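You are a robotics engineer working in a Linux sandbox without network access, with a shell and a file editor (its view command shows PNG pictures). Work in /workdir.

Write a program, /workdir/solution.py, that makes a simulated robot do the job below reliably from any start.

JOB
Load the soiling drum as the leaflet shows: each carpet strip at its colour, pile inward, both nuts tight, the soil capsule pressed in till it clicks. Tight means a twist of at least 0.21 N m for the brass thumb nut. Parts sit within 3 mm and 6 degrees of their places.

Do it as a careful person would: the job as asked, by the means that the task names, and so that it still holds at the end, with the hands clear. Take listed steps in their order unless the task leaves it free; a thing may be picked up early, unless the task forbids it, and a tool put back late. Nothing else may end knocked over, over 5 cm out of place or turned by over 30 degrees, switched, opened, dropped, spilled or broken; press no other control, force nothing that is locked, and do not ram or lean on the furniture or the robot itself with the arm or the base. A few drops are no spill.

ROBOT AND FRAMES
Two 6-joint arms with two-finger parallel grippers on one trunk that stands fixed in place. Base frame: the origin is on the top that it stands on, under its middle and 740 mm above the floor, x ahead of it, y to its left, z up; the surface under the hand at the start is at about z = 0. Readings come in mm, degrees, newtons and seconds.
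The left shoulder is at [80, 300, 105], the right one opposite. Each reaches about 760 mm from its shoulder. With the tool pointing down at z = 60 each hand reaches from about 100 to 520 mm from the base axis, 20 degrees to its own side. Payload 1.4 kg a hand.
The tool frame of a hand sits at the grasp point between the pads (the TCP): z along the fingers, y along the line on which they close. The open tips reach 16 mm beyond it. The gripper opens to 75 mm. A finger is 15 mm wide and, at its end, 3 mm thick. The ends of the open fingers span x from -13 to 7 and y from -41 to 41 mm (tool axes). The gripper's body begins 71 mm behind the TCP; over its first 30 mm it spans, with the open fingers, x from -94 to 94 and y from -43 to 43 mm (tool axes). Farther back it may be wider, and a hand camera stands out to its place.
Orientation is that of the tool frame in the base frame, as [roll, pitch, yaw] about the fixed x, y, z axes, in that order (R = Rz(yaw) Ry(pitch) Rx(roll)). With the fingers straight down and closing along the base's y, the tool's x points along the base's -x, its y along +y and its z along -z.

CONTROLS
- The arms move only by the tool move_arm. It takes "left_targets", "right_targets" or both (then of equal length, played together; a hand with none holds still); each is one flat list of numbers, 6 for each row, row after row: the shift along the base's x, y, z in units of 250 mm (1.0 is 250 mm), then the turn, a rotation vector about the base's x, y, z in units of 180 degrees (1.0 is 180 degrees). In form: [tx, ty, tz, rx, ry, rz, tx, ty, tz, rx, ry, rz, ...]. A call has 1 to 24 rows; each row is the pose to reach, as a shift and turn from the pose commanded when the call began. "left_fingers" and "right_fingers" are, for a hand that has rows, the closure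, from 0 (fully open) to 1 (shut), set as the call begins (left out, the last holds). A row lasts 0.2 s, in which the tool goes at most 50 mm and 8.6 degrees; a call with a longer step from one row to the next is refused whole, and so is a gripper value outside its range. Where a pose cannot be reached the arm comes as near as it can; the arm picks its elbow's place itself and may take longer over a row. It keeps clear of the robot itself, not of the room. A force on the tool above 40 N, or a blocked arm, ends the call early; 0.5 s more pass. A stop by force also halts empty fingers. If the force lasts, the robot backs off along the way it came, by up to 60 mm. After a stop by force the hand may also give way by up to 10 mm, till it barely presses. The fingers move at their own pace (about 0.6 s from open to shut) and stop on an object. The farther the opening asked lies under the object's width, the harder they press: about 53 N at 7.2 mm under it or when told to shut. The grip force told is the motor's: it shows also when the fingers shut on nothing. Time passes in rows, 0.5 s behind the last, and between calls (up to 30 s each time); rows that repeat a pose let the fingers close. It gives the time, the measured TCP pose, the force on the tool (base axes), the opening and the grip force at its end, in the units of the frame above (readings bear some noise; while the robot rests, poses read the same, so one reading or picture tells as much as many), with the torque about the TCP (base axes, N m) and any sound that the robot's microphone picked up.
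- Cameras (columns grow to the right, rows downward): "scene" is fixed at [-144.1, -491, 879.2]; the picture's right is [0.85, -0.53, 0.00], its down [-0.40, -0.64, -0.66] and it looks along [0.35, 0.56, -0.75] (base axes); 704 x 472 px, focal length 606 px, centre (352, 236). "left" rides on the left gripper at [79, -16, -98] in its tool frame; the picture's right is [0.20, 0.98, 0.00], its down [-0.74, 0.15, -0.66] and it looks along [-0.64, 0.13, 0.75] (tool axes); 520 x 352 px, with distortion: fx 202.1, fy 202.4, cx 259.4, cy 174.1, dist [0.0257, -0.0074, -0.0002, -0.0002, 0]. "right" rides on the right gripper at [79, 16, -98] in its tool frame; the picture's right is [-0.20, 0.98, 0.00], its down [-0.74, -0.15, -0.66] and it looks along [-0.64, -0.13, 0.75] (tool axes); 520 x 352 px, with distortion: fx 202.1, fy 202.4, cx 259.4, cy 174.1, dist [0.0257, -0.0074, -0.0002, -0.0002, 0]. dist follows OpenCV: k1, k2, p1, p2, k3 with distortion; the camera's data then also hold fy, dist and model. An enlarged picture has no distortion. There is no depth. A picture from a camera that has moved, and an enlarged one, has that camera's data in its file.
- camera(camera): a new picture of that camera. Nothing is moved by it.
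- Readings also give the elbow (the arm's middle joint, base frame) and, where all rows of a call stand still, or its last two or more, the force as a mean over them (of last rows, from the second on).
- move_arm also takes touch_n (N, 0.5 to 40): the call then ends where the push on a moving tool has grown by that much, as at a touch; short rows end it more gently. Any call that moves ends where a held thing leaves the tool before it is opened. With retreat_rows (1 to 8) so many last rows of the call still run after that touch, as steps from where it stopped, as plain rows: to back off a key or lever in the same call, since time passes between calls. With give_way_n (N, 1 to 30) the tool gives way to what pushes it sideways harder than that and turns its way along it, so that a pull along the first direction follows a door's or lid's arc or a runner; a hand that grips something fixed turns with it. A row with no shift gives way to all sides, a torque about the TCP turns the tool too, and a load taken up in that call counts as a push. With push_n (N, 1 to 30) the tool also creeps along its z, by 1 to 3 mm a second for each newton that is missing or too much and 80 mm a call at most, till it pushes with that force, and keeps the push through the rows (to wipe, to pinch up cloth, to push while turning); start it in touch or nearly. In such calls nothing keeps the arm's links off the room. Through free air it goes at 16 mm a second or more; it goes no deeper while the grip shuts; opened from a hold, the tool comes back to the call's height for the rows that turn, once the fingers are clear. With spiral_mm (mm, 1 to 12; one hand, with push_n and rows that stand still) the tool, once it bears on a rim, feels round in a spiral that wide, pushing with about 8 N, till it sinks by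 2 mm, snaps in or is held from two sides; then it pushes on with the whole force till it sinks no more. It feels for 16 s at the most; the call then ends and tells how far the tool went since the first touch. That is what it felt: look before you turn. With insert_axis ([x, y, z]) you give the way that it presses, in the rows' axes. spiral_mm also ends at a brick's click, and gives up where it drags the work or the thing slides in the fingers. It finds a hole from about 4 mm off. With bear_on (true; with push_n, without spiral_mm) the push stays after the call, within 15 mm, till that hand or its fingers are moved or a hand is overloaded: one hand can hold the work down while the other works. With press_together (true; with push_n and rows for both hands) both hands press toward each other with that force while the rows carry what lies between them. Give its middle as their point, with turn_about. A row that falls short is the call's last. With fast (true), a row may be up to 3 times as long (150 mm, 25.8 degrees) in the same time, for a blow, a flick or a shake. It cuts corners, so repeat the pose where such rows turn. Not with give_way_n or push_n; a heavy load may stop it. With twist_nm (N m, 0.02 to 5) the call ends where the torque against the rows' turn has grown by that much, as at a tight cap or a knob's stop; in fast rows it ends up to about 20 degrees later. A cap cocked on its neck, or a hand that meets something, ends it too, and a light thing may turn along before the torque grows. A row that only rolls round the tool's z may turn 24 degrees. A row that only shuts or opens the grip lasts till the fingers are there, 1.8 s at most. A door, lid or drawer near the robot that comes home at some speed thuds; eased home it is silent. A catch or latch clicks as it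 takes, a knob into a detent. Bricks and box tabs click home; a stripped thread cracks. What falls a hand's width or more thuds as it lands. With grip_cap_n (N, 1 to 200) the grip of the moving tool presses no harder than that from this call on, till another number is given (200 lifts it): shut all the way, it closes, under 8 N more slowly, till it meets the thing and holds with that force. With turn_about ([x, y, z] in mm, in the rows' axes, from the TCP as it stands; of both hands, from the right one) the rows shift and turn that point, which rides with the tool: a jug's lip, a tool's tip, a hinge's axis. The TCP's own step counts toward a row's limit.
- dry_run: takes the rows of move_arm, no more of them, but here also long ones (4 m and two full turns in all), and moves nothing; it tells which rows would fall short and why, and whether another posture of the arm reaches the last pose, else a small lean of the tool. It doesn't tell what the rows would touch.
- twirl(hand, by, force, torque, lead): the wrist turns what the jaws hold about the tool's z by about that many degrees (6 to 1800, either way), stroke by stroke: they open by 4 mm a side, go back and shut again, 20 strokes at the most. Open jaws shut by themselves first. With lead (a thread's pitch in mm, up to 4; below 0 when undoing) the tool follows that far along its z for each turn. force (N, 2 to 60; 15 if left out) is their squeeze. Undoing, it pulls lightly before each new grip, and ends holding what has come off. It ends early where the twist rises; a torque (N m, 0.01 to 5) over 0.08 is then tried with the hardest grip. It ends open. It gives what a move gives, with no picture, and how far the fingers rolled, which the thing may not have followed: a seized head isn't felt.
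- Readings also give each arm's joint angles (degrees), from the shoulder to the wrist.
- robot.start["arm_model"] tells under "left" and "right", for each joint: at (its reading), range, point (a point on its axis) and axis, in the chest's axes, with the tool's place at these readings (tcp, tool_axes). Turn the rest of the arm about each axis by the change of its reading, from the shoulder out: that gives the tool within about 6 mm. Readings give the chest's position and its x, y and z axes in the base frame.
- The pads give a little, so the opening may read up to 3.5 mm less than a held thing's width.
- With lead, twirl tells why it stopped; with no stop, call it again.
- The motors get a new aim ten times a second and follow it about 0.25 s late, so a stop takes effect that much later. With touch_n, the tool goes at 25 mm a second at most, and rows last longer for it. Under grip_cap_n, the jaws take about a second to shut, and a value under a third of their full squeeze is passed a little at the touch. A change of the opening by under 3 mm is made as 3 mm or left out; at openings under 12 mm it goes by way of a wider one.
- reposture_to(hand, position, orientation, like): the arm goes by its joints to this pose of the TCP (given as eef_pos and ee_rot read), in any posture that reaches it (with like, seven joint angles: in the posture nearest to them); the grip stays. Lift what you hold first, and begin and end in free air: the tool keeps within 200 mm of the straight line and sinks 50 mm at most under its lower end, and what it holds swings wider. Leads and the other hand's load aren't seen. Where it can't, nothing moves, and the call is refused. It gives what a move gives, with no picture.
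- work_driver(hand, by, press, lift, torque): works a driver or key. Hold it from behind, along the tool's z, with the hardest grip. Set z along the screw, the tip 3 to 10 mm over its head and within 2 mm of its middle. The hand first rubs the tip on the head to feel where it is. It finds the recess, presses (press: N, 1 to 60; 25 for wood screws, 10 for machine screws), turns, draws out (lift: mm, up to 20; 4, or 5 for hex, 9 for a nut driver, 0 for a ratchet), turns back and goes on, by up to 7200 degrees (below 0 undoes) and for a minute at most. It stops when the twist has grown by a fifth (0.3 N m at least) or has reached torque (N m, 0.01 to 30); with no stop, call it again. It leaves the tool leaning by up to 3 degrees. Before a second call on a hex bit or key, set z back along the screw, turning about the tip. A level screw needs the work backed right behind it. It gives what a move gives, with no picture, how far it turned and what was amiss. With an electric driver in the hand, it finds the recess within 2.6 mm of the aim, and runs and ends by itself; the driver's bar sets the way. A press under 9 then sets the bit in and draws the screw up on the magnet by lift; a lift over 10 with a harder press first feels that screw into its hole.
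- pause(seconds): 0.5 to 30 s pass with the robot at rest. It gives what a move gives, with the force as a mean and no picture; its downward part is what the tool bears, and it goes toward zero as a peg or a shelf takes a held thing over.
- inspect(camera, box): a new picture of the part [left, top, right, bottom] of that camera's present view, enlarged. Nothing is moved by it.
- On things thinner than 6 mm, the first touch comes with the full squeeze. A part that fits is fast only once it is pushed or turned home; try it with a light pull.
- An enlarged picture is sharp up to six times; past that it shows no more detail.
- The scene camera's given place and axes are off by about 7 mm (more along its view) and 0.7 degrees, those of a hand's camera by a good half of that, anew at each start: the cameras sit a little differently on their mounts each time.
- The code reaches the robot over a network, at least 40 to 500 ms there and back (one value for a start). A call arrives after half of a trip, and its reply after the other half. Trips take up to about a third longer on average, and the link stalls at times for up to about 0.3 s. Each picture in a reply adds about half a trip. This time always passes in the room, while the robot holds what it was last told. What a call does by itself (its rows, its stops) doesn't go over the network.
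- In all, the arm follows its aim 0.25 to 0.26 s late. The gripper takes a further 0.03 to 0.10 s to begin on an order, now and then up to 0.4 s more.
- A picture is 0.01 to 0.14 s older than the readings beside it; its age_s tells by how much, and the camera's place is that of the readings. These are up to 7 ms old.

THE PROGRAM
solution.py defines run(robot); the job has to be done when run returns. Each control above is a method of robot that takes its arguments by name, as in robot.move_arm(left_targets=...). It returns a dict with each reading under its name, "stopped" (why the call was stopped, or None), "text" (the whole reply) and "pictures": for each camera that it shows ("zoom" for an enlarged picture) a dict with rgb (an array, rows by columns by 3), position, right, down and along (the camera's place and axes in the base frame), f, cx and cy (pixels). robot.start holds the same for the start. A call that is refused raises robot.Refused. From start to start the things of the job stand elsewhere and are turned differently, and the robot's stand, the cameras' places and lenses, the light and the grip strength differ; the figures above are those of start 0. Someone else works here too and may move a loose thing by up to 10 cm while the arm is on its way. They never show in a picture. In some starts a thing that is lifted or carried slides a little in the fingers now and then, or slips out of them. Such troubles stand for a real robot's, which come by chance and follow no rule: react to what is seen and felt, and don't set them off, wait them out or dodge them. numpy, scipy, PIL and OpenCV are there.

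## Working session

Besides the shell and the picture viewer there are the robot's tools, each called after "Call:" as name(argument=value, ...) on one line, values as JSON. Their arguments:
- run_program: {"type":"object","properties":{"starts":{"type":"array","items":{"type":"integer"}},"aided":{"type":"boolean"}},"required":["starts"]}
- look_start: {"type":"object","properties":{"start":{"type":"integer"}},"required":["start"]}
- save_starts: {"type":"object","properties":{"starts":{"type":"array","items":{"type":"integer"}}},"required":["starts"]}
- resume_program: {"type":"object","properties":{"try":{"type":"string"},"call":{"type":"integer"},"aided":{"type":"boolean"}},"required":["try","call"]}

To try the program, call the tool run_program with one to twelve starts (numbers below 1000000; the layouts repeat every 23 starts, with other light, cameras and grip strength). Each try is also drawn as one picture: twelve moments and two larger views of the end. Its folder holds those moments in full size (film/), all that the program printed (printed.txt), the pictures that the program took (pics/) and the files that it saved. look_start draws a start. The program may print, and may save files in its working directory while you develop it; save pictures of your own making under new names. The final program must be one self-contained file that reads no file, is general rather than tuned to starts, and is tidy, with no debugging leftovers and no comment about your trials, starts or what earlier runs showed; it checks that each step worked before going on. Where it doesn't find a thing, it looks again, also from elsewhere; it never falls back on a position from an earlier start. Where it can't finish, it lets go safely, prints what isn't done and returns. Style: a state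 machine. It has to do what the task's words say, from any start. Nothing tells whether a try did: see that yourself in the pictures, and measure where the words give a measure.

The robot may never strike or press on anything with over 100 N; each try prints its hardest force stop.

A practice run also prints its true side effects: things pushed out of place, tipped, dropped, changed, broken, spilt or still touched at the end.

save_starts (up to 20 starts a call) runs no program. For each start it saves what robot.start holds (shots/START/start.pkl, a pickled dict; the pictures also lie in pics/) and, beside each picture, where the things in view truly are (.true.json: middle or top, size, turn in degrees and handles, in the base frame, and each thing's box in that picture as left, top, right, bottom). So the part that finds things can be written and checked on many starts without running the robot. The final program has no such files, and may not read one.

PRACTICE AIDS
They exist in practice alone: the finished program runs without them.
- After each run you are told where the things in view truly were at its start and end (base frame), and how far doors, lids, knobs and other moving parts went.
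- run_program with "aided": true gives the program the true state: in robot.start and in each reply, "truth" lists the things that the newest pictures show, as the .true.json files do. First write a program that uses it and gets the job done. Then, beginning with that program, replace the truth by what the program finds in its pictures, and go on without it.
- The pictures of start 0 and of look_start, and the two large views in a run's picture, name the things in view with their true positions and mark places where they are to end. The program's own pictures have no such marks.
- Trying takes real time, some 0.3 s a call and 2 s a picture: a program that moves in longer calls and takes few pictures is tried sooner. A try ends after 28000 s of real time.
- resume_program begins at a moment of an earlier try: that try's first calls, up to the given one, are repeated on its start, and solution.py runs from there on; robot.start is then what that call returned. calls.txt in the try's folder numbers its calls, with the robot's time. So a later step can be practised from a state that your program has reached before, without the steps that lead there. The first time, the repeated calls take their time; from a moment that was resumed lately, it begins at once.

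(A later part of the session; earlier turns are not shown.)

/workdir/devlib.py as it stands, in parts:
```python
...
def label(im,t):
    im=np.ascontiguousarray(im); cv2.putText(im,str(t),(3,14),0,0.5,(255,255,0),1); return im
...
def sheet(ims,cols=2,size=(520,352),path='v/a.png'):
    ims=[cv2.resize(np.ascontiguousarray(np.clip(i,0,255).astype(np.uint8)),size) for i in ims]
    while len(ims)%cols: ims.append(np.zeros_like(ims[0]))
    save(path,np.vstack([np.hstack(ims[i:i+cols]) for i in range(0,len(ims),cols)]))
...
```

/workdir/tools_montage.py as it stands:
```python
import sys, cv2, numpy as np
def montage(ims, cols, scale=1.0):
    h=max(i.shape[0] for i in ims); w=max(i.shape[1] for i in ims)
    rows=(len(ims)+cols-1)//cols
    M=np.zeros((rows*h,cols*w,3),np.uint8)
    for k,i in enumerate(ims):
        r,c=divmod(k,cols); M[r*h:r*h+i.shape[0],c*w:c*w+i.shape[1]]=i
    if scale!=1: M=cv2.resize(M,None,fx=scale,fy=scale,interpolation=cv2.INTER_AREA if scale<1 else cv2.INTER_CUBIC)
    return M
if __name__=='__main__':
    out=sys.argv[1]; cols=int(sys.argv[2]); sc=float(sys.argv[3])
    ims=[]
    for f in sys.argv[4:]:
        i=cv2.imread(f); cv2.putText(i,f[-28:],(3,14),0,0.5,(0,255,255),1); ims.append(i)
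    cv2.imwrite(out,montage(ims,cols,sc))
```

```bash
cd /workdir && cmp solution.py final_068.py && echo same && wc -l solution.py && python3 dev/lint.py solution.py
```

```text
same
2450 solution.py
unused local spots 1411 {'view'}
2450 lines
```

Call:
run_program(starts=[235,244,245,251,248,247,232,233,234,236,237,238])

```text
start 235: the program ran to its end; ended at 1093 s after 613 calls; force stops 0; side effects: none; picture: runs/068_start235/film.png
truly, at the start (base frame, mm): cream carpet strip middle [312.0, 285.0, 48.0], turned -90.0 degrees; red carpet strip middle [312.0, 375.0, 48.0], turned -90.0 degrees; cream carpet strip middle [358.0, 285.0, 48.0], turned -90.0 degrees; red carpet strip middle [358.0, 375.0, 48.0], turned -90.0 degrees; cream carpet strip middle [404.0, 285.0, 48.0], turned -90.0 degrees; red carpet strip middle [404.0, 375.0, 48.0], turned -90.0 degrees; studded tumbler middle [167.0, -215.0, 19.0], turned -61.0 degrees; orange seal ring middle [316.0, 555.0, 8.0], turned -93.0 degrees; clear drum lid middle [365.0, -140.0, 17.0], turned -90.0 degrees; brass thumb nut middle [94.0, 19.0, 10.0], turned -66.0 degrees; brass thumb nut middle [234.0, -78.0, 10.0], turned -106.0 degrees; soil capsule middle [240.0, 440.0, 34.0], turned -90.0 degrees; notebook middle [575.0, -370.0, 7.0], turned -86.0 degrees; soiling drum middle [295.0, 110.0, 61.0], turned -90.0 degrees; leaflet middle [586.0, 57.0, 133.0], turned -90.0 degrees
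truly, at the end (base frame, mm): cream carpet strip middle [269.0, 66.0, 49.0], turned 150.0 degrees; red carpet strip middle [244.0, 110.0, 49.0], turned 90.0 degrees; cream carpet strip middle [269.0, 154.0, 49.0], turned 30.0 degrees; red carpet strip middle [321.0, 66.0, 49.0], turned -150.0 degrees; cream carpet strip middle [346.0, 109.0, 49.0], turned -90.0 degrees; red carpet strip middle [321.0, 154.0, 49.0], turned -30.0 degrees; studded tumbler middle [294.0, 109.0, 25.0], turned 30.0 degrees; orange seal ring middle [296.0, 111.0, 86.0], turned -174.0 degrees; clear drum lid middle [296.0, 109.0, 111.0], turned -90.0 degrees; brass thumb nut middle [295.0, 197.0, 112.0], turned -132.0 degrees; brass thumb nut middle [295.0, 23.0, 112.0], turned -81.0 degrees; soil capsule middle [296.0, 109.0, 118.0], turned -169.0 degrees; soiling drum middle [295.0, 110.0, 61.0], turned -90.0 degrees; notebook middle [575.0, -370.0, 7.0], turned -86.0 degrees
The drum is loaded

start 244: the program ran to its end; ended at 967 s after 640 calls; force stops 0; side effects: none; picture: runs/068_start244/film.png
truly, at the start (base frame, mm): cream carpet strip middle [312.0, 285.0, 48.0], turned -90.0 degrees; red carpet strip middle [312.0, 375.0, 48.0], turned -90.0 degrees; cream carpet strip middle [358.0, 285.0, 48.0], turned -90.0 degrees; red carpet strip middle [358.0, 375.0, 48.0], turned -90.0 degrees; cream carpet strip middle [404.0, 285.0, 48.0], turned -90.0 degrees; red carpet strip middle [404.0, 375.0, 48.0], turned -90.0 degrees; studded tumbler middle [163.0, -220.0, 19.0], turned -116.0 degrees; orange seal ring middle [362.0, 510.0, 8.0], turned -94.0 degrees; clear drum lid middle [376.0, -156.0, 17.0], turned -90.0 degrees; brass thumb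 nut middle [89.0, 2.0, 10.0], turned -67.0 degrees; brass thumb nut middle [228.0, -72.0, 10.0], turned -125.0 degrees; soil capsule middle [240.0, 440.0, 34.0], turned -90.0 degrees; leaflet middle [592.0, 180.0, 133.0], turned -90.0 degrees; notebook middle [575.0, -370.0, 7.0], turned -86.0 degrees; soiling drum middle [295.0, 110.0, 61.0], turned -90.0 degrees
truly, at the end (base frame, mm): cream carpet strip middle [269.0, 66.0, 49.0], turned 150.0 degrees; red carpet strip middle [244.0, 110.0, 49.0], turned 90.0 degrees; cream carpet strip middle [269.0, 154.0, 49.0], turned 30.0 degrees; red carpet strip middle [320.0, 65.0, 49.0], turned -150.0 degrees; cream carpet strip middle [346.0, 111.0, 49.0], turned -90.0 degrees; red carpet strip middle [320.0, 154.0, 49.0], turned -30.0 degrees; studded tumbler middle [294.0, 110.0, 25.0], turned -90.0 degrees; orange seal ring middle [295.0, 111.0, 86.0], turned -163.0 degrees; clear drum lid middle [295.0, 109.0, 111.0], turned -90.0 degrees; brass thumb nut middle [295.0, 197.0, 112.0], turned -74.0 degrees; brass thumb nut middle [295.0, 23.0, 112.0], turned -109.0 degrees; soil capsule middle [296.0, 109.0, 118.0], turned -168.0 degrees; soiling drum middle [295.0, 110.0, 61.0], turned -90.0 degrees; notebook middle [575.0, -370.0, 7.0], turned -86.0 degrees; leaflet middle [592.0, 180.0, 133.0], turned -90.0 degrees
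thumb nut 1, draw_out: it is no longer where it was
The drum is loaded

start 245: the program ran to its end; ended at 1093 s after 667 calls; force stops 0; side effects: none; picture: runs/068_start245/film.png
truly, at the start (base frame, mm): cream carpet strip middle [312.0, 285.0, 48.0], turned -90.0 degrees; red carpet strip middle [312.0, 375.0, 48.0], turned -90.0 degrees; cream carpet strip middle [358.0, 285.0, 48.0], turned -90.0 degrees; red carpet strip middle [358.0, 375.0, 48.0], turned -90.0 degrees; cream carpet strip middle [404.0, 285.0, 48.0], turned -90.0 degrees; red carpet strip middle [404.0, 375.0, 48.0], turned -90.0 degrees; studded tumbler middle [138.0, -210.0, 19.0], turned -88.0 degrees; orange seal ring middle [393.0, 552.0, 8.0], turned -96.0 degrees; clear drum lid middle [375.0, -149.0, 17.0], turned -92.0 degrees; brass thumb nut middle [129.0, -18.0, 10.0], turned -54.0 degrees; brass thumb nut middle [232.0, -174.0, 10.0], turned -112.0 degrees; soil capsule middle [240.0, 440.0, 34.0], turned -90.0 degrees; notebook middle [575.0, -370.0, 7.0], turned -86.0 degrees; soiling drum middle [295.0, 110.0, 61.0], turned -90.0 degrees; leaflet middle [591.0, 135.0, 133.0], turned -90.0 degrees
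truly, at the end (base frame, mm): cream carpet strip middle [269.0, 66.0, 49.0], turned 150.0 degrees; red carpet strip middle [244.0, 110.0, 49.0], turned 90.0 degrees; cream carpet strip middle [269.0, 154.0, 49.0], turned 30.0 degrees; red carpet strip middle [321.0, 66.0, 49.0], turned -150.0 degrees; cream carpet strip middle [346.0, 110.0, 49.0], turned -90.0 degrees; red carpet strip middle [321.0, 154.0, 49.0], turned -30.0 degrees; studded tumbler middle [294.0, 110.0, 25.0], turned -91.0 degrees; orange seal ring middle [296.0, 109.0, 86.0], turned -169.0 degrees; clear drum lid middle [295.0, 110.0, 111.0], turned -90.0 degrees; brass thumb nut middle [295.0, 197.0, 112.0], turned -76.0 degrees; brass thumb nut middle [295.0, 23.0, 112.0], turned -85.0 degrees; soil capsule middle [295.0, 110.0, 118.0], turned -169.0 degrees; soiling drum middle [295.0, 110.0, 61.0], turned -90.0 degrees; notebook middle [575.0, -370.0, 7.0], turned -86.0 degrees; leaflet middle [591.0, 135.0, 133.0], turned -90.0 degrees
seal ring, check: it is not in its place
The drum is loaded

start 251: the program ran to its end; ended at 1019 s after 676 calls; force stops 0; side effects: none; picture: runs/068_start251/film.png
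truly, at the start (base frame, mm): cream carpet strip middle [312.0, 285.0, 48.0], turned -90.0 degrees; red carpet strip middle [312.0, 375.0, 48.0], turned -90.0 degrees; cream carpet strip middle [358.0, 285.0, 48.0], turned -90.0 degrees; red carpet strip middle [358.0, 375.0, 48.0], turned -90.0 degrees; cream carpet strip middle [404.0, 285.0, 48.0], turned -90.0 degrees; red carpet strip middle [404.0, 375.0, 48.0], turned -90.0 degrees; studded tumbler middle [137.0, -224.0, 19.0], turned -91.0 degrees; orange seal ring middle [389.0, 564.0, 8.0], turned -94.0 degrees; clear drum lid middle [365.0, -140.0, 17.0], turned -90.0 degrees; brass thumb nut middle [156.0, -25.0, 10.0], turned -57.0 degrees; brass thumb nut middle [108.0, -109.0, 10.0], turned -98.0 degrees; soil capsule middle [240.0, 440.0, 34.0], turned -90.0 degrees; notebook middle [575.0, -370.0, 7.0], turned -86.0 degrees; soiling drum middle [295.0, 110.0, 61.0], turned -90.0 degrees; leaflet middle [584.0, 117.0, 133.0], turned -88.0 degrees
truly, at the end (base frame, mm): cream carpet strip middle [269.0, 66.0, 49.0], turned 150.0 degrees; red carpet strip middle [244.0, 110.0, 49.0], turned 90.0 degrees; cream carpet strip middle [269.0, 154.0, 49.0], turned 30.0 degrees; red carpet strip middle [320.0, 66.0, 49.0], turned -150.0 degrees; cream carpet strip middle [346.0, 110.0, 49.0], turned -90.0 degrees; red carpet strip middle [320.0, 155.0, 49.0], turned -30.0 degrees; studded tumbler middle [294.0, 109.0, 25.0], turned 31.0 degrees; orange seal ring middle [295.0, 109.0, 86.0], turned -154.0 degrees; clear drum lid middle [294.0, 109.0, 111.0], turned -90.0 degrees; brass thumb nut middle [295.0, 23.0, 112.0], turned -12.0 degrees; brass thumb nut middle [295.0, 197.0, 112.0], turned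 -124.0 degrees; soil capsule middle [294.0, 109.0, 118.0], turned -169.0 degrees; soiling drum middle [295.0, 110.0, 61.0], turned -90.0 degrees; notebook middle [575.0, -370.0, 7.0], turned -86.0 degrees; leaflet middle [584.0, 117.0, 133.0], turned -88.0 degrees
seal ring, pick: it is no longer where it was
The drum is loaded

start 248: the program ran to its end; ended at 1037 s after 652 calls; force stops 0; side effects: none; picture: runs/068_start248/film.png
truly, at the start (base frame, mm): cream carpet strip middle [312.0, 285.0, 48.0], turned -90.0 degrees; red carpet strip middle [312.0, 375.0, 48.0], turned -90.0 degrees; cream carpet strip middle [358.0, 285.0, 48.0], turned -90.0 degrees; red carpet strip middle [358.0, 375.0, 48.0], turned -90.0 degrees; cream carpet strip middle [404.0, 285.0, 48.0], turned -90.0 degrees; red carpet strip middle [404.0, 375.0, 48.0], turned -90.0 degrees; studded tumbler middle [112.0, -163.0, 19.0], turned -83.0 degrees; orange seal ring middle [380.0, 523.0, 8.0], turned -96.0 degrees; clear drum lid middle [374.0, -133.0, 17.0], turned -89.0 degrees; brass thumb nut middle [93.0, 34.0, 10.0], turned -75.0 degrees; brass thumb nut middle [203.0, -28.0, 10.0], turned -123.0 degrees; soil capsule middle [240.0, 440.0, 34.0], turned -90.0 degrees; notebook middle [575.0, -370.0, 7.0], turned -86.0 degrees; soiling drum middle [295.0, 110.0, 61.0], turned -90.0 degrees; leaflet middle [588.0, 110.0, 133.0], turned -90.0 degrees
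truly, at the end (base frame, mm): cream carpet strip middle [269.0, 66.0, 49.0], turned 150.0 degrees; red carpet strip middle [244.0, 110.0, 49.0], turned 90.0 degrees; cream carpet strip middle [269.0, 154.0, 49.0], turned 30.0 degrees; red carpet strip middle [320.0, 66.0, 49.0], turned -150.0 degrees; cream carpet strip middle [347.0, 111.0, 49.0], turned -90.0 degrees; red carpet strip middle [321.0, 155.0, 49.0], turned -30.0 degrees; studded tumbler middle [295.0, 109.0, 25.0], turned 29.0 degrees; orange seal ring middle [295.0, 111.0, 86.0], turned -167.0 degrees; clear drum lid middle [296.0, 109.0, 111.0], turned -90.0 degrees; brass thumb nut middle [295.0, 197.0, 112.0], turned -153.0 degrees; brass thumb nut middle [295.0, 23.0, 112.0], turned -98.0 degrees; soil capsule middle [296.0, 109.0, 118.0], turned -170.0 degrees; soiling drum middle [295.0, 110.0, 61.0], turned -90.0 degrees; notebook middle [575.0, -370.0, 7.0], turned -86.0 degrees; leaflet middle [588.0, 110.0, 133.0], turned -90.0 degrees
The drum is loaded

start 247: the program ran to its end; ended at 1016 s after 615 calls; force stops 0; side effects: none; picture: runs/068_start247/film.png
truly, at the start (base frame, mm): cream carpet strip middle [312.0, 285.0, 48.0], turned -90.0 degrees; red carpet strip middle [312.0, 375.0, 48.0], turned -90.0 degrees; cream carpet strip middle [358.0, 285.0, 48.0], turned -90.0 degrees; red carpet strip middle [358.0, 375.0, 48.0], turned -90.0 degrees; cream carpet strip middle [404.0, 285.0, 48.0], turned -90.0 degrees; red carpet strip middle [404.0, 375.0, 48.0], turned -90.0 degrees; studded tumbler middle [186.0, -214.0, 19.0], turned -90.0 degrees; orange seal ring middle [473.0, 529.0, 8.0], turned -73.0 degrees; clear drum lid middle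 [365.0, -140.0, 17.0], turned -90.0 degrees; brass thumb nut middle [185.0, -68.0, 10.0], turned -109.0 degrees; brass thumb nut middle [87.0, -45.0, 10.0], turned -72.0 degrees; soil capsule middle [240.0, 440.0, 34.0], turned -90.0 degrees; notebook middle [575.0, -370.0, 7.0], turned -86.0 degrees; soiling drum middle [295.0, 110.0, 61.0], turned -90.0 degrees; leaflet middle [582.0, 146.0, 133.0], turned -90.0 degrees
truly, at the end (base frame, mm): cream carpet strip middle [269.0, 66.0, 49.0], turned 150.0 degrees; red carpet strip middle [244.0, 111.0, 49.0], turned 90.0 degrees; cream carpet strip middle [269.0, 154.0, 49.0], turned 30.0 degrees; red carpet strip middle [320.0, 66.0, 49.0], turned -150.0 degrees; cream carpet strip middle [346.0, 110.0, 49.0], turned -90.0 degrees; red carpet strip middle [320.0, 155.0, 49.0], turned -30.0 degrees; studded tumbler middle [295.0, 109.0, 25.0], turned 31.0 degrees; orange seal ring middle [294.0, 110.0, 86.0], turned -138.0 degrees; clear drum lid middle [296.0, 110.0, 111.0], turned -90.0 degrees; brass thumb nut middle [295.0, 23.0, 112.0], turned -82.0 degrees; brass thumb nut middle [295.0, 197.0, 112.0], turned -165.0 degrees; soil capsule middle [296.0, 110.0, 118.0], turned -168.0 degrees; soiling drum middle [295.0, 110.0, 61.0], turned -90.0 degrees; notebook middle [575.0, -370.0, 7.0], turned -86.0 degrees; leaflet middle [582.0, 146.0, 133.0], turned -90.0 degrees
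The drum is loaded

start 232: the program ran to its end; ended at 968 s after 630 calls; force stops 0; side effects: none; picture: runs/068_start232/film.png
truly, at the start (base frame, mm): cream carpet strip middle [312.0, 285.0, 48.0], turned -90.0 degrees; red carpet strip middle [312.0, 375.0, 48.0], turned -90.0 degrees; cream carpet strip middle [358.0, 285.0, 48.0], turned -90.0 degrees; red carpet strip middle [358.0, 375.0, 48.0], turned -90.0 degrees; cream carpet strip middle [404.0, 285.0, 48.0], turned -90.0 degrees; red carpet strip middle [404.0, 375.0, 48.0], turned -90.0 degrees; studded tumbler middle [121.0, -130.0, 19.0], turned -123.0 degrees; orange seal ring middle [265.0, 565.0, 8.0], turned -104.0 degrees; clear drum lid middle [367.0, -151.0, 17.0], turned -89.0 degrees; brass thumb nut middle [157.0, 48.0, 10.0], turned -60.0 degrees; brass thumb nut middle [207.0, -136.0, 10.0], turned -109.0 degrees; soil capsule middle [240.0, 440.0, 34.0], turned -90.0 degrees; notebook middle [575.0, -370.0, 7.0], turned -86.0 degrees; soiling drum middle [295.0, 110.0, 61.0], turned -90.0 degrees; leaflet middle [585.0, 111.0, 133.0], turned -90.0 degrees
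truly, at the end (base frame, mm): cream carpet strip middle [269.0, 65.0, 49.0], turned 150.0 degrees; red carpet strip middle [244.0, 111.0, 49.0], turned 90.0 degrees; cream carpet strip middle [269.0, 154.0, 49.0], turned 30.0 degrees; red carpet strip middle [320.0, 66.0, 49.0], turned -150.0 degrees; cream carpet strip middle [346.0, 110.0, 49.0], turned -90.0 degrees; red carpet strip middle [321.0, 154.0, 49.0], turned -30.0 degrees; studded tumbler middle [295.0, 110.0, 25.0], turned -88.0 degrees; orange seal ring middle [294.0, 110.0, 86.0], turned 168.0 degrees; clear drum lid middle [295.0, 109.0, 111.0], turned -90.0 degrees; brass thumb nut middle [295.0, 23.0, 112.0], turned -4.0 degrees; brass thumb nut middle [295.0, 197.0, 112.0], turned -132.0 degrees; soil capsule middle [295.0, 109.0, 118.0], turned -168.0 degrees; soiling drum middle [295.0, 110.0, 61.0], turned -90.0 degrees; notebook middle [575.0, -370.0, 7.0], turned -86.0 degrees; leaflet middle [585.0, 111.0, 133.0], turned -90.0 degrees
lid, pick: it is no longer where it was
The drum is loaded

start 233: the program ran to its end; ended at 1196 s after 630 calls; force stops 0; side effects: none; picture: runs/068_start233/film.png
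truly, at the start (base frame, mm): cream carpet strip middle [312.0, 285.0, 48.0], turned -90.0 degrees; red carpet strip middle [312.0, 375.0, 48.0], turned -90.0 degrees; cream carpet strip middle [358.0, 285.0, 48.0], turned -90.0 degrees; red carpet strip middle [358.0, 375.0, 48.0], turned -90.0 degrees; cream carpet strip middle [404.0, 285.0, 48.0], turned -90.0 degrees; red carpet strip middle [404.0, 375.0, 48.0], turned -90.0 degrees; studded tumbler middle [190.0, -215.0, 19.0], turned -87.0 degrees; orange seal ring middle [408.0, 562.0, 8.0], turned -112.0 degrees; clear drum lid middle [369.0, -165.0, 17.0], turned -92.0 degrees; brass thumb nut middle [117.0, -29.0, 10.0], turned -75.0 degrees; brass thumb nut middle [168.0, -89.0, 10.0], turned -63.0 degrees; soil capsule middle [240.0, 440.0, 34.0], turned -90.0 degrees; leaflet middle [558.0, 179.0, 133.0], turned -83.0 degrees; notebook middle [575.0, -370.0, 7.0], turned -86.0 degrees; soiling drum middle [295.0, 110.0, 61.0], turned -90.0 degrees
truly, at the end (base frame, mm): cream carpet strip middle [269.0, 66.0, 49.0], turned 150.0 degrees; red carpet strip middle [244.0, 111.0, 49.0], turned 90.0 degrees; cream carpet strip middle [269.0, 154.0, 49.0], turned 30.0 degrees; red carpet strip middle [321.0, 66.0, 49.0], turned -150.0 degrees; cream carpet strip middle [346.0, 110.0, 49.0], turned -90.0 degrees; red carpet strip middle [321.0, 155.0, 49.0], turned -30.0 degrees; studded tumbler middle [295.0, 110.0, 25.0], turned -89.0 degrees; orange seal ring middle [295.0, 109.0, 86.0], turned 174.0 degrees; clear drum lid middle [296.0, 109.0, 111.0], turned -90.0 degrees; brass thumb nut middle [295.0, 197.0, 112.0], turned -91.0 degrees; brass thumb nut middle [295.0, 23.0, 112.0], turned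 -39.0 degrees; soil capsule middle [295.0, 109.0, 118.0], turned -171.0 degrees; soiling drum middle [295.0, 110.0, 61.0], turned -90.0 degrees; leaflet middle [558.0, 179.0, 133.0], turned -83.0 degrees; notebook middle [575.0, -370.0, 7.0], turned -86.0 degrees
The drum is loaded

start 234: the program ran to its end; ended at 917 s after 604 calls; force stops 0; side effects: none; picture: runs/068_start234/film.png
truly, at the start (base frame, mm): cream carpet strip middle [312.0, 285.0, 48.0], turned -90.0 degrees; red carpet strip middle [312.0, 375.0, 48.0], turned -90.0 degrees; cream carpet strip middle [358.0, 285.0, 48.0], turned -90.0 degrees; red carpet strip middle [358.0, 375.0, 48.0], turned -90.0 degrees; cream carpet strip middle [404.0, 285.0, 48.0], turned -90.0 degrees; red carpet strip middle [404.0, 375.0, 48.0], turned -90.0 degrees; studded tumbler middle [141.0, -91.0, 19.0], turned -87.0 degrees; orange seal ring middle [399.0, 551.0, 8.0], turned -97.0 degrees; clear drum lid middle [369.0, -157.0, 17.0], turned -88.0 degrees; brass thumb nut middle [209.0, -22.0, 10.0], turned -74.0 degrees; brass thumb nut middle [204.0, -114.0, 10.0], turned -95.0 degrees; soil capsule middle [240.0, 440.0, 34.0], turned -90.0 degrees; notebook middle [575.0, -370.0, 7.0], turned -86.0 degrees; soiling drum middle [295.0, 110.0, 61.0], turned -90.0 degrees; leaflet middle [588.0, 110.0, 133.0], turned -90.0 degrees
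truly, at the end (base frame, mm): cream carpet strip middle [269.0, 66.0, 49.0], turned 150.0 degrees; red carpet strip middle [244.0, 110.0, 49.0], turned 90.0 degrees; cream carpet strip middle [269.0, 154.0, 49.0], turned 30.0 degrees; red carpet strip middle [320.0, 65.0, 49.0], turned -150.0 degrees; cream carpet strip middle [346.0, 111.0, 49.0], turned -90.0 degrees; red carpet strip middle [320.0, 154.0, 49.0], turned -30.0 degrees; studded tumbler middle [295.0, 109.0, 25.0], turned 30.0 degrees; orange seal ring middle [294.0, 109.0, 86.0], turned -168.0 degrees; clear drum lid middle [295.0, 109.0, 111.0], turned -90.0 degrees; brass thumb nut middle [295.0, 197.0, 112.0], turned -111.0 degrees; brass thumb nut middle [295.0, 23.0, 112.0], turned -58.0 degrees; soil capsule middle [295.0, 110.0, 119.0], turned -166.0 degrees; soiling drum middle [295.0, 110.0, 61.0], turned -90.0 degrees; notebook middle [575.0, -370.0, 7.0], turned -86.0 degrees
The drum is loaded

start 236: the program ran to its end; ended at 1202 s after 638 calls; force stops 0; side effects: none; picture: runs/068_start236/film.png
truly, at the start (base frame, mm): cream carpet strip middle [312.0, 285.0, 48.0], turned -90.0 degrees; red carpet strip middle [312.0, 375.0, 48.0], turned -90.0 degrees; cream carpet strip middle [358.0, 285.0, 48.0], turned -90.0 degrees; red carpet strip middle [358.0, 375.0, 48.0], turned -90.0 degrees; cream carpet strip middle [404.0, 285.0, 48.0], turned -90.0 degrees; red carpet strip middle [404.0, 375.0, 48.0], turned -90.0 degrees; studded tumbler middle [136.0, -100.0, 19.0], turned -82.0 degrees; orange seal ring middle [489.0, 519.0, 8.0], turned -70.0 degrees; clear drum lid middle [375.0, -132.0, 17.0], turned -88.0 degrees; brass thumb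 nut middle [104.0, 48.0, 10.0], turned -102.0 degrees; brass thumb nut middle [230.0, -39.0, 10.0], turned -104.0 degrees; soil capsule middle [240.0, 440.0, 34.0], turned -90.0 degrees; notebook middle [575.0, -370.0, 7.0], turned -86.0 degrees; soiling drum middle [295.0, 110.0, 61.0], turned -90.0 degrees; leaflet middle [588.0, 110.0, 133.0], turned -90.0 degrees
truly, at the end (base frame, mm): cream carpet strip middle [269.0, 66.0, 49.0], turned 150.0 degrees; red carpet strip middle [244.0, 110.0, 49.0], turned 90.0 degrees; cream carpet strip middle [269.0, 155.0, 49.0], turned 30.0 degrees; red carpet strip middle [321.0, 66.0, 49.0], turned -150.0 degrees; cream carpet strip middle [346.0, 111.0, 49.0], turned -90.0 degrees; red carpet strip middle [321.0, 154.0, 49.0], turned -30.0 degrees; studded tumbler middle [294.0, 109.0, 25.0], turned 31.0 degrees; orange seal ring middle [295.0, 109.0, 86.0], turned -133.0 degrees; clear drum lid middle [294.0, 110.0, 111.0], turned -90.0 degrees; brass thumb nut middle [295.0, 197.0, 112.0], turned -177.0 degrees; brass thumb nut middle [295.0, 23.0, 112.0], turned -83.0 degrees; soil capsule middle [294.0, 110.0, 118.0], turned -168.0 degrees; soiling drum middle [295.0, 110.0, 61.0], turned -90.0 degrees; notebook middle [575.0, -370.0, 7.0], turned -86.0 degrees
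The drum is loaded

start 237: the program ran to its end; ended at 935 s after 613 calls; force stops 0; side effects: none; picture: runs/068_start237/film.png
truly, at the start (base frame, mm): cream carpet strip middle [312.0, 285.0, 48.0], turned -90.0 degrees; red carpet strip middle [312.0, 375.0, 48.0], turned -90.0 degrees; cream carpet strip middle [358.0, 285.0, 48.0], turned -90.0 degrees; red carpet strip middle [358.0, 375.0, 48.0], turned -90.0 degrees; cream carpet strip middle [404.0, 285.0, 48.0], turned -90.0 degrees; red carpet strip middle [404.0, 375.0, 48.0], turned -90.0 degrees; studded tumbler middle [208.0, -232.0, 19.0], turned -100.0 degrees; orange seal ring middle [371.0, 531.0, 8.0], turned -96.0 degrees; clear drum lid middle [366.0, -153.0, 17.0], turned -89.0 degrees; brass thumb nut middle [156.0, -22.0, 10.0], turned -83.0 degrees; brass thumb nut middle [114.0, -83.0, 10.0], turned -89.0 degrees; soil capsule middle [240.0, 440.0, 34.0], turned -90.0 degrees; leaflet middle [554.0, 201.0, 133.0], turned -83.0 degrees; notebook middle [575.0, -370.0, 7.0], turned -86.0 degrees; soiling drum middle [295.0, 110.0, 61.0], turned -90.0 degrees
truly, at the end (base frame, mm): cream carpet strip middle [269.0, 66.0, 49.0], turned 150.0 degrees; red carpet strip middle [244.0, 111.0, 49.0], turned 90.0 degrees; cream carpet strip middle [269.0, 154.0, 49.0], turned 30.0 degrees; red carpet strip middle [320.0, 65.0, 49.0], turned -150.0 degrees; cream carpet strip middle [346.0, 110.0, 49.0], turned -90.0 degrees; red carpet strip middle [321.0, 154.0, 49.0], turned -30.0 degrees; studded tumbler middle [294.0, 111.0, 25.0], turned -90.0 degrees; orange seal ring middle [295.0, 110.0, 86.0], turned -168.0 degrees; clear drum lid middle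 [294.0, 109.0, 111.0], turned -90.0 degrees; brass thumb nut middle [295.0, 23.0, 112.0], turned -53.0 degrees; brass thumb nut middle [295.0, 197.0, 112.0], turned -109.0 degrees; soil capsule middle [294.0, 109.0, 119.0], turned -165.0 degrees; soiling drum middle [295.0, 110.0, 61.0], turned -90.0 degrees; leaflet middle [554.0, 201.0, 133.0], turned -83.0 degrees; notebook middle [575.0, -370.0, 7.0], turned -86.0 degrees
The drum is loaded

start 238: the program ran to its end; ended at 1052 s after 661 calls; force stops 0; side effects: none; picture: runs/068_start238/film.png
truly, at the start (base frame, mm): cream carpet strip middle [312.0, 285.0, 48.0], turned -90.0 degrees; red carpet strip middle [312.0, 375.0, 48.0], turned -90.0 degrees; cream carpet strip middle [358.0, 285.0, 48.0], turned -90.0 degrees; red carpet strip middle [358.0, 375.0, 48.0], turned -90.0 degrees; cream carpet strip middle [404.0, 285.0, 48.0], turned -90.0 degrees; red carpet strip middle [404.0, 375.0, 48.0], turned -90.0 degrees; studded tumbler middle [129.0, -173.0, 19.0], turned -121.0 degrees; orange seal ring middle [281.0, 562.0, 8.0], turned -90.0 degrees; clear drum lid middle [371.0, -161.0, 17.0], turned -93.0 degrees; brass thumb nut middle [203.0, -82.0, 10.0], turned -66.0 degrees; brass thumb nut middle [114.0, -51.0, 10.0], turned -65.0 degrees; soil capsule middle [240.0, 440.0, 34.0], turned -90.0 degrees; notebook middle [575.0, -370.0, 7.0], turned -86.0 degrees; soiling drum middle [295.0, 110.0, 61.0], turned -90.0 degrees; leaflet middle [588.0, 110.0, 133.0], turned -90.0 degrees
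truly, at the end (base frame, mm): cream carpet strip middle [270.0, 66.0, 49.0], turned 150.0 degrees; red carpet strip middle [244.0, 110.0, 49.0], turned 90.0 degrees; cream carpet strip middle [270.0, 155.0, 49.0], turned 30.0 degrees; red carpet strip middle [320.0, 66.0, 49.0], turned -150.0 degrees; cream carpet strip middle [346.0, 110.0, 49.0], turned -90.0 degrees; red carpet strip middle [321.0, 154.0, 49.0], turned -30.0 degrees; studded tumbler middle [293.0, 110.0, 25.0], turned -90.0 degrees; orange seal ring middle [294.0, 109.0, 86.0], turned -174.0 degrees; clear drum lid middle [295.0, 109.0, 111.0], turned -90.0 degrees; brass thumb nut middle [295.0, 23.0, 112.0], turned -40.0 degrees; brass thumb nut middle [295.0, 197.0, 112.0], turned -78.0 degrees; soil capsule middle [295.0, 109.0, 118.0], turned -167.0 degrees; soiling drum middle [295.0, 110.0, 61.0], turned -90.0 degrees; notebook middle [575.0, -370.0, 7.0], turned -86.0 degrees; leaflet middle [588.0, 110.0, 133.0], turned -90.0 degrees
The drum is loaded
```

```bash
cd /workdir && for s in 245 244 251 232 238; do echo "== $s"; cat runs/068_start$s/printed.txt | head -20; ls runs/068_start$s | tr '\n' ' '; echo; done
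```

```text
== 245
seal ring, check: it is not in its place
The drum is loaded
calls.txt film film.png pics printed.txt solution.py 
== 244
thumb nut 1, draw_out: it is no longer where it was
The drum is loaded
calls.txt film film.png pics printed.txt solution.py 
== 251
seal ring, pick: it is no longer where it was
The drum is loaded
calls.txt film film.png pics printed.txt solution.py 
== 232
lid, pick: it is no longer where it was
The drum is loaded
calls.txt film film.png pics printed.txt solution.py 
== 238
The drum is loaded
calls.txt film film.png pics printed.txt solution.py 
```

View /workdir/runs/068_start245/film.png

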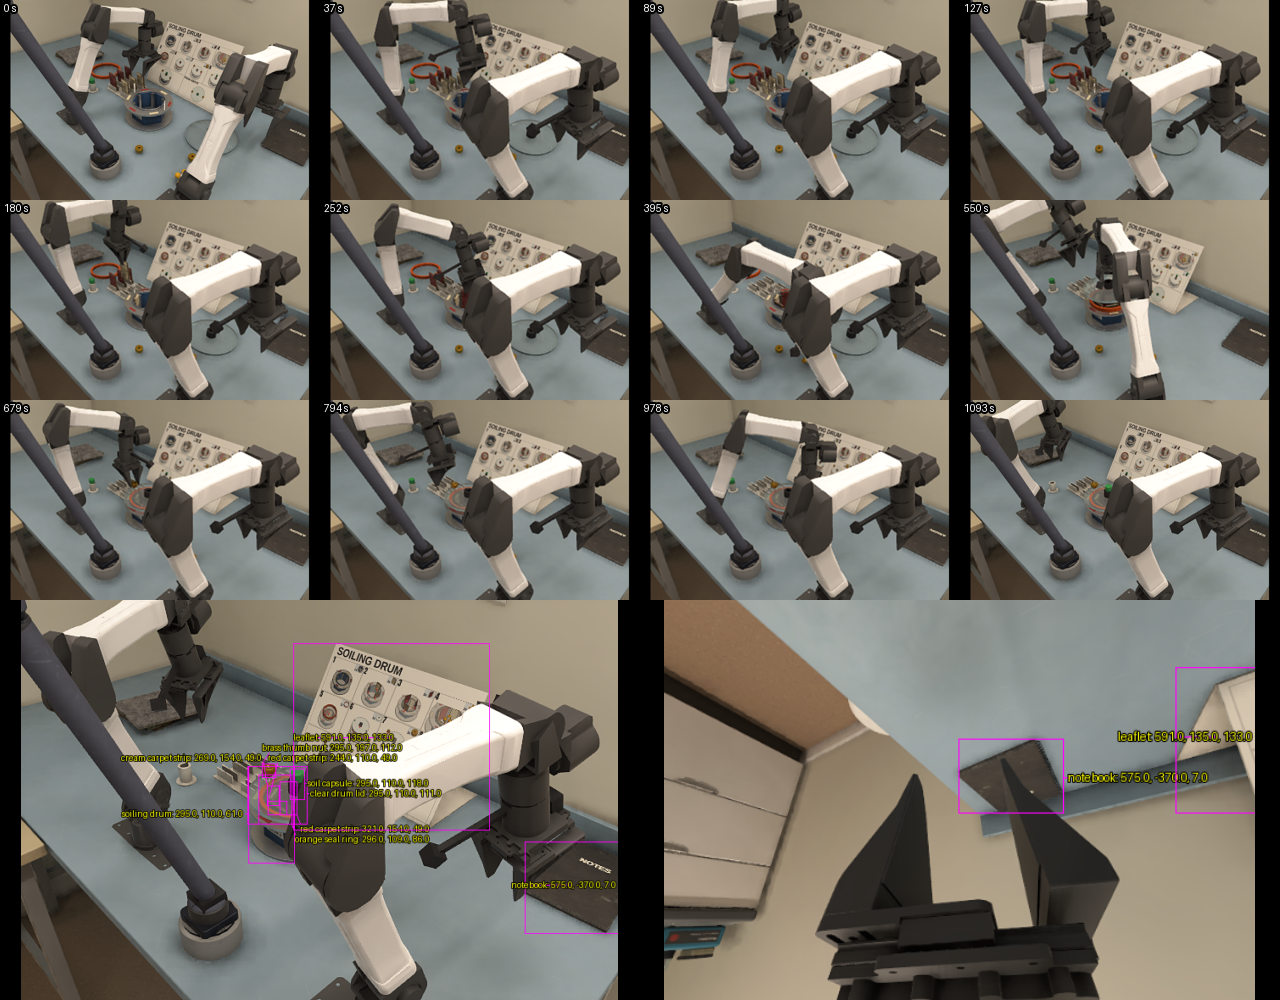

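```bash
cd /workdir && ls runs/068_start245/pics | grep png | tr '\n' ' ' | head -c 3000; echo; grep -n -i "thud\|click\|slip\|left the\|crack" runs/068_start2*/calls.txt | cut -c1-200 | head -40; sed -n 1,3p runs/068_start245/calls.txt | cut -c1-300; cat devlib.py | head -60
```

```text
000_left.png 000_right.png 000_scene.png 009_zoom.png 011_zoom.png 018_zoom.png 020_zoom.png 025_left.png 028_left.png 029_zoom.png 032_zoom.png 034_zoom.png 037_zoom.png 039_zoom.png 043_right.png 044_zoom.png 047_zoom.png 050_zoom.png 052_zoom.png 056_left.png 059_left.png 063_zoom.png 077_zoom.png 078_zoom.png 090_zoom.png 091_zoom.png 096_zoom.png 107_zoom.png 108_zoom.png 118_zoom.png 119_zoom.png 124_zoom.png 136_zoom.png 137_zoom.png 154_zoom.png 155_zoom.png 160_zoom.png 174_zoom.png 175_zoom.png 186_zoom.png 187_zoom.png 191_zoom.png 202_zoom.png 203_zoom.png 214_zoom.png 215_zoom.png 220_zoom.png 232_zoom.png 233_zoom.png 241_zoom.png 243_zoom.png 247_left.png 248_zoom.png 252_right.png 259_zoom.png 261_zoom.png 278_left.png 279_zoom.png 285_zoom.png 287_zoom.png 296_zoom.png 297_zoom.png 302_left.png 306_left.png 310_left.png 315_zoom.png 316_zoom.png 319_left.png 321_left.png 322_zoom.png 328_zoom.png 330_zoom.png 339_zoom.png 340_left.png 346_zoom.png 347_left.png 358_zoom.png 369_zoom.png 374_right.png 375_zoom.png 380_right.png 382_right.png 389_zoom.png 392_zoom.png 396_zoom.png 400_zoom.png 403_zoom.png 405_zoom.png 407_zoom.png 412_zoom.png 416_left.png 417_zoom.png 418_zoom.png 423_zoom.png 425_zoom.png 434_zoom.png 435_zoom.png 436_zoom.png 442_zoom.png 448_zoom.png 449_zoom.png 533_zoom.png 534_zoom.png 537_left.png 538_zoom.png 544_zoom.png 546_zoom.png 556_zoom.png 557_zoom.png 558_zoom.png 564_zoom.png 570_zoom.png 571_zoom.png 651_zoom.png 652_zoom.png 655_zoom.png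 656_zoom.png 668_zoom.png 669_zoom.png 672_left.png 674_left.png 675_zoom.png 681_zoom.png 683_zoom.png 691_zoom.png 692_zoom.png 693_zoom.png 704_zoom.png 705_zoom.png 708_zoom.png 710_zoom.png 724_zoom.png 725_zoom.png 
1 1.5 s move_arm
2 3.6 s move_arm
3 4.9 s move_arm
import glob, pickle, sys, os
def source(parts=None):
    return '\n\n'.join(open(f).read() for f in sorted(glob.glob('/workdir/src/[0-9]*.py')))
exec(compile(source(),'core','exec'),globals())
np.set_printoptions(precision=2,suppress=True,linewidth=170)
from tools_montage import montage
def save(path,rgb): cv2.imwrite(path,np.ascontiguousarray(np.clip(rgb,0,255).astype(np.uint8)[...,::-1]))
def draw(view,outline=None,sc=2,col=(0,255,0),im=None,gain=1,pts=None):
    if im is None: im=cv2.resize(np.clip(view.image*gain,0,255).astype(np.uint8),None,fx=sc,fy=sc,interpolation=cv2.INTER_CUBIC)
    P=outline[:,:3] if outline is not None else pts
    if P is not None:
      for u in view.project(P):
        if np.abs(u).max()<2000: cv2.circle(im,tuple(np.round(((u+.5)*sc-.5)*16).astype(int)),14,col,-1,cv2.LINE_AA,4)
    return im
def show(view,shape,T,**k): return draw(view,placed(T,shape(apply(inv(T),view.eye))),**k)
class Run:
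    def __init__(s,name):
        s.dir=glob.glob('/workdir/runs/'+name+'*')[0]; s.log=pickle.load(open(s.dir+'/log.pkl','rb'))
        s.meta={e[1]:e for e in s.log if e[0]=='view'}
        files=sorted(f for f in glob.glob(s.dir+'/pics/*.png') if not os.path.basename(f).startswith('000'))
        ns=[e[1] for e in s.log if e[0]=='call' and e[2] in('camera','inspect')]
        s.files=dict(zip(ns[::-1],files[::-1]))
    def rgb(s,n): return cv2.imread(s.files[n])[...,::-1]
    def view(s,n):
        v=s._view(n); v.n=n; return v
    def _view(s,n):
        e=s.meta[n]; return View(dict(e[3],rgb=s.rgb(n)),e[2])
    def reply(s,n): return [e for e in s.log if e[0]=='call' and e[1]<=n and 'left_width' in e[4]][-1][4]
def dbg(*a): print(*a)
def P6(T): return np.r_[T[:3, 3], turn_of(T)]
def label(im,t):
    im=np.ascontiguousarray(im); cv2.putText(im,str(t),(3,14),0,0.5,(255,255,0),1); return im
def ov(r,n,k=0):
    f=sorted(glob.glob(r.dir+'/ov_%04d*'%n))
    return label(cv2.imread(f[k])[...,::-1] if f else r.rgb(n),n)
def sheet(ims,cols=2,size=(520,352),path='v/a.png'):
    ims=[cv2.resize(np.ascontiguousarray(np.clip(i,0,255).astype(np.uint8)),size) for i in ims]
    while len(ims)%cols: ims.append(np.zeros_like(ims[0]))
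    save(path,np.vstack([np.hstack(ims[i:i+cols]) for i in range(0,len(ims),cols)]))
def moves(r,side,a=0,b=1e9):
    for e in r.log:
        if e[0]=='call' and a<=e[1]<=b and side+'_width' in e[4] and e[2] not in('camera','inspect'):
            print(e[1],e[2][:5],len(e[3].get(side+'_targets',[]))//6,e[4]['t'],e[4][side+'_eef_pos'],e[4][side+'_ee_rot'],e[4][side+'_wrist_force'],e[4][side+'_torque'],e[4][side+'_width'],(e[4]['stopped'] or '')[:40])
def fitdims(vs,mk,p0,T,reach=(4,2,1,.6,.4),spread=(10,10,.1,.3,.3,30),each=True,prior=.05):
    """each view gets its own xy shift; dims are shared"""
    p=np.array(p0,float); n=len(p); Ts=[T]*len(vs) if not isinstance(T,list) else list(T)
    for r in reach:
        for it in range(2):
            D=[]
            for i,v in enumerate(vs):
                f=Fit([(v,mk(p))],Ts[i],spread,(r,),contrast=5); Ts[i]=f.T
                eye=apply(inv(f.T),v.eye)
                D.append((eye,)+v.edges(placed(f.T,mk(p)(eye)),max(1.5,r*v.scale(f.T[:3,3])),5)+(f.share,))
            def res(q):
                return np.concatenate([((v.project(apply(Ts[i]@at(*q[n+2*i:n+2*i+2]),mk(q[:n])(d[0])[d[2],:3]))-d[3][d[2]])*d[4][d[2]]).sum(1) for i,(v,d) in enumerate(zip(vs,D))]+[(q[:n]-p0)*prior])
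            q=least_squares(res,np.r_[p,np.zeros(2*len(vs))],loss='cauchy',f_scale=1).x; p=q[:n]; Ts=[Ts[i]@at(*q[n+2*i:n+2*i+2]) for i in range(len(vs))]
    print(p,[round(d[5],2) for d in D]); [print('   ',P6(t)) for t in Ts]
    return [show(v,mk(p),t,sc=1) for v,t in zip(vs,Ts)]
def fits(r,n): return [e for e in r.log if e[0]=='fit' and n in e[2]]
class UPk(pickle.Unpickler):
```

```bash
cd /workdir && grep -n "class \|^def " src/54_loose.py src/60_job.py && sed -n '/^class Ring/,/^class Lid/p' src/54_loose.py
```

```text
src/54_loose.py:1:class LoosePart(Part):
src/54_loose.py:156:def middles(patches):
src/54_loose.py:160:class FallenStrip(LoosePart):
src/54_loose.py:258:class Tumbler(LoosePart):
src/54_loose.py:381:class Ring(LoosePart):
src/54_loose.py:479:class Lid(LoosePart):
src/60_job.py:3:class Job:
src/60_job.py:136:def run(robot):
class Ring(LoosePart):
    name = "seal ring"
    widths = (5, 12.5)
    shape = staticmethod(ring_shape)
    size = RING_OUTER
    spread = (5, 5, 6, 2, 2, 0.1)
    opening = 34.0

    def spots(self, view):
        """The centres of circles through the orange patches."""
        found = []
        for patch in sorted(blobs(view, colour_mask(view, "orange", 0.6), 8, 900, 15000), key=len, reverse=True):
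            xy = patch[:, :2]
            x, y, rest = np.linalg.lstsq(np.c_[2 * xy, np.ones(len(xy))], (xy ** 2).sum(1), rcond=None)[0]
            if 55 ** 2 < rest + x * x + y * y < 95 ** 2:
                found.append(np.array([x, y, 0]))
        return found

    def grasps(self):
        """By the wall, with the ring to the left of the fingers."""
        middle = self.lying[:3, 3]
        for lean, roll in grid((0, 10, 20, 30), (-55, -70, -40, -85, -25, -10, 10, 30)):
            yaw = self.arm.azimuth(middle) + roll
            yield self.arm, pinch(middle + (RING_INNER + RING_OUTER) / 2 * heading(yaw - 90) + UP * 8, yaw, lean)

    def measure(self):
        arm = self.arm
        view = arm.look()
        start = search(view, ring_shape, around(self.carried, 1.5, 4, 4, 6, (0,), span(4, 2), span(4, 2)), 1.5)
        fit = Fit([(view, ring_shape)], self.carried, (3, 3, 3, 3, 3, 0.1), (3, 2, 1, 0.7), start)
        dbg('held', P6(inv(self.carried) @ fit.T), round(fit.share, 2), arm.width)
        if fit.share > 0.4:
            self.held = inv(arm.tool) @ fit.T

    def over(self, z):
        """The tool pose that has the ring round the drum's axis at the height z."""
        drum = self.bench.drum
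        side = min((0, 180), key=lambda a: norm(apply(drum, 70 * heading(a)) - self.arm.foot))
        ring = drum @ at(z=z) @ rz(side - bearing(inv(self.held)[:3, 3]))
        return self.arm.eased(ring @ inv(self.held), ring[:3, 3], 1.5)

    def place(self):
        arm = self.arm
        arm.rise(self.carry_z)
        arm.travel(arm.drawn_in(270), self.over(STUD_TOP + 18))
        self.bench.sight_drum(arm)
        self.measure()
        arm.settle(self.over(STUD_TOP + 8))
        arm.settle(self.over(97))
        self.bench.sight_drum(arm)
        self.measure()
        arm.settle(self.over(COLLAR_Z + 5), 0.6, 3)
        dbg('aim', P6(inv(self.bench.drum) @ self.carried))
        arm.lower(self.over(FLANGE_Z), 3, 6)
        arm.stir(2.0, 1.5)
        dbg('lag', P6(inv(self.bench.drum) @ self.carried), arm.force)
        self.let_go(6)
        self.bench.landmarks["drum"] = np.eye(4), ringed_drum_shape
        self.bench.landmarks.update({way: (at(0, way * STUD_R), stud_shape) for way in (-1, 1)})
        arm.lift(45)

    def check(self):
        view = self.bench.watch()
        seat = self.bench.drum @ at(z=FLANGE_Z)
        start = search(view, ring_shape, around(seat, 1.5, 12, 12, 3), 1.5)
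        fit = Fit([(view, ring_shape)], seat, (6, 6, 3, 3, 3, 0.1), (3, 1.5, 0.8), start)
        off = inv(seat) @ fit.T
        dbg('check', P6(off), fit.share)
        self.seen = fit.T if fit.share > 0.4 else None
        return self.seen is not None and norm(off[:2, 3]) < 2.3 and tilt_of(off) < 1.1

    def mend(self):
        """A ring that rides on the collar stands out on its low side. Push that in, clear of the studs."""
        if self.seen is None:
            return False
        arm, drum = self.arm, self.bench.drum
        off = inv(drum) @ self.seen
        sides = [*range(-60, 61, 5), *range(120, 241, 5)]
        outward = drum[:3, :3] @ max(map(heading, sides), key=lambda side: side @ (off[:3, 3] + 200 * off[:3, 2]))
        yaw = arm.azimuth(drum[:3, 3]) + wrap(bearing(outward) + 90 - arm.azimuth(drum[:3, 3]), 180)

        def tips(radius, z):
            point = drum[:3, 3] + outward * radius + UP * z
            return arm.eased(pinch(point, yaw, 0, FINGERTIP), point)

        clear = RING_OUTER + norm(off[:2, 3]) + 13
        arm.travel(tips(clear, SAFE_Z))
        arm.grip(0, 20.0)
        arm.settle(tips(clear, FLANGE_Z + 7), 1.5, 2)
        arm.glide(tips(RING_OUTER + 1, FLANGE_Z + 7), 3)
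        arm.glide(tips(clear, FLANGE_Z + 12))
        arm.rise()
        return True

    def secure(self):
        self.bench.landmarks["ring"] = at(*(inv(self.bench.drum) @ self.seen)[:2, 3], FLANGE_Z), ring_rim_shape


class Lid(LoosePart):
```

```bash
cd /workdir && python3 -c "
from devlib import *
ims=[label(cv2.imread('runs/068_start245/pics/%s.png'%n)[...,::-1],n) for n in ['340_left','346_zoom','347_left','358_zoom','369_zoom','725_zoom']]
sheet(ims,3)
"
```

```text
(no output)
```

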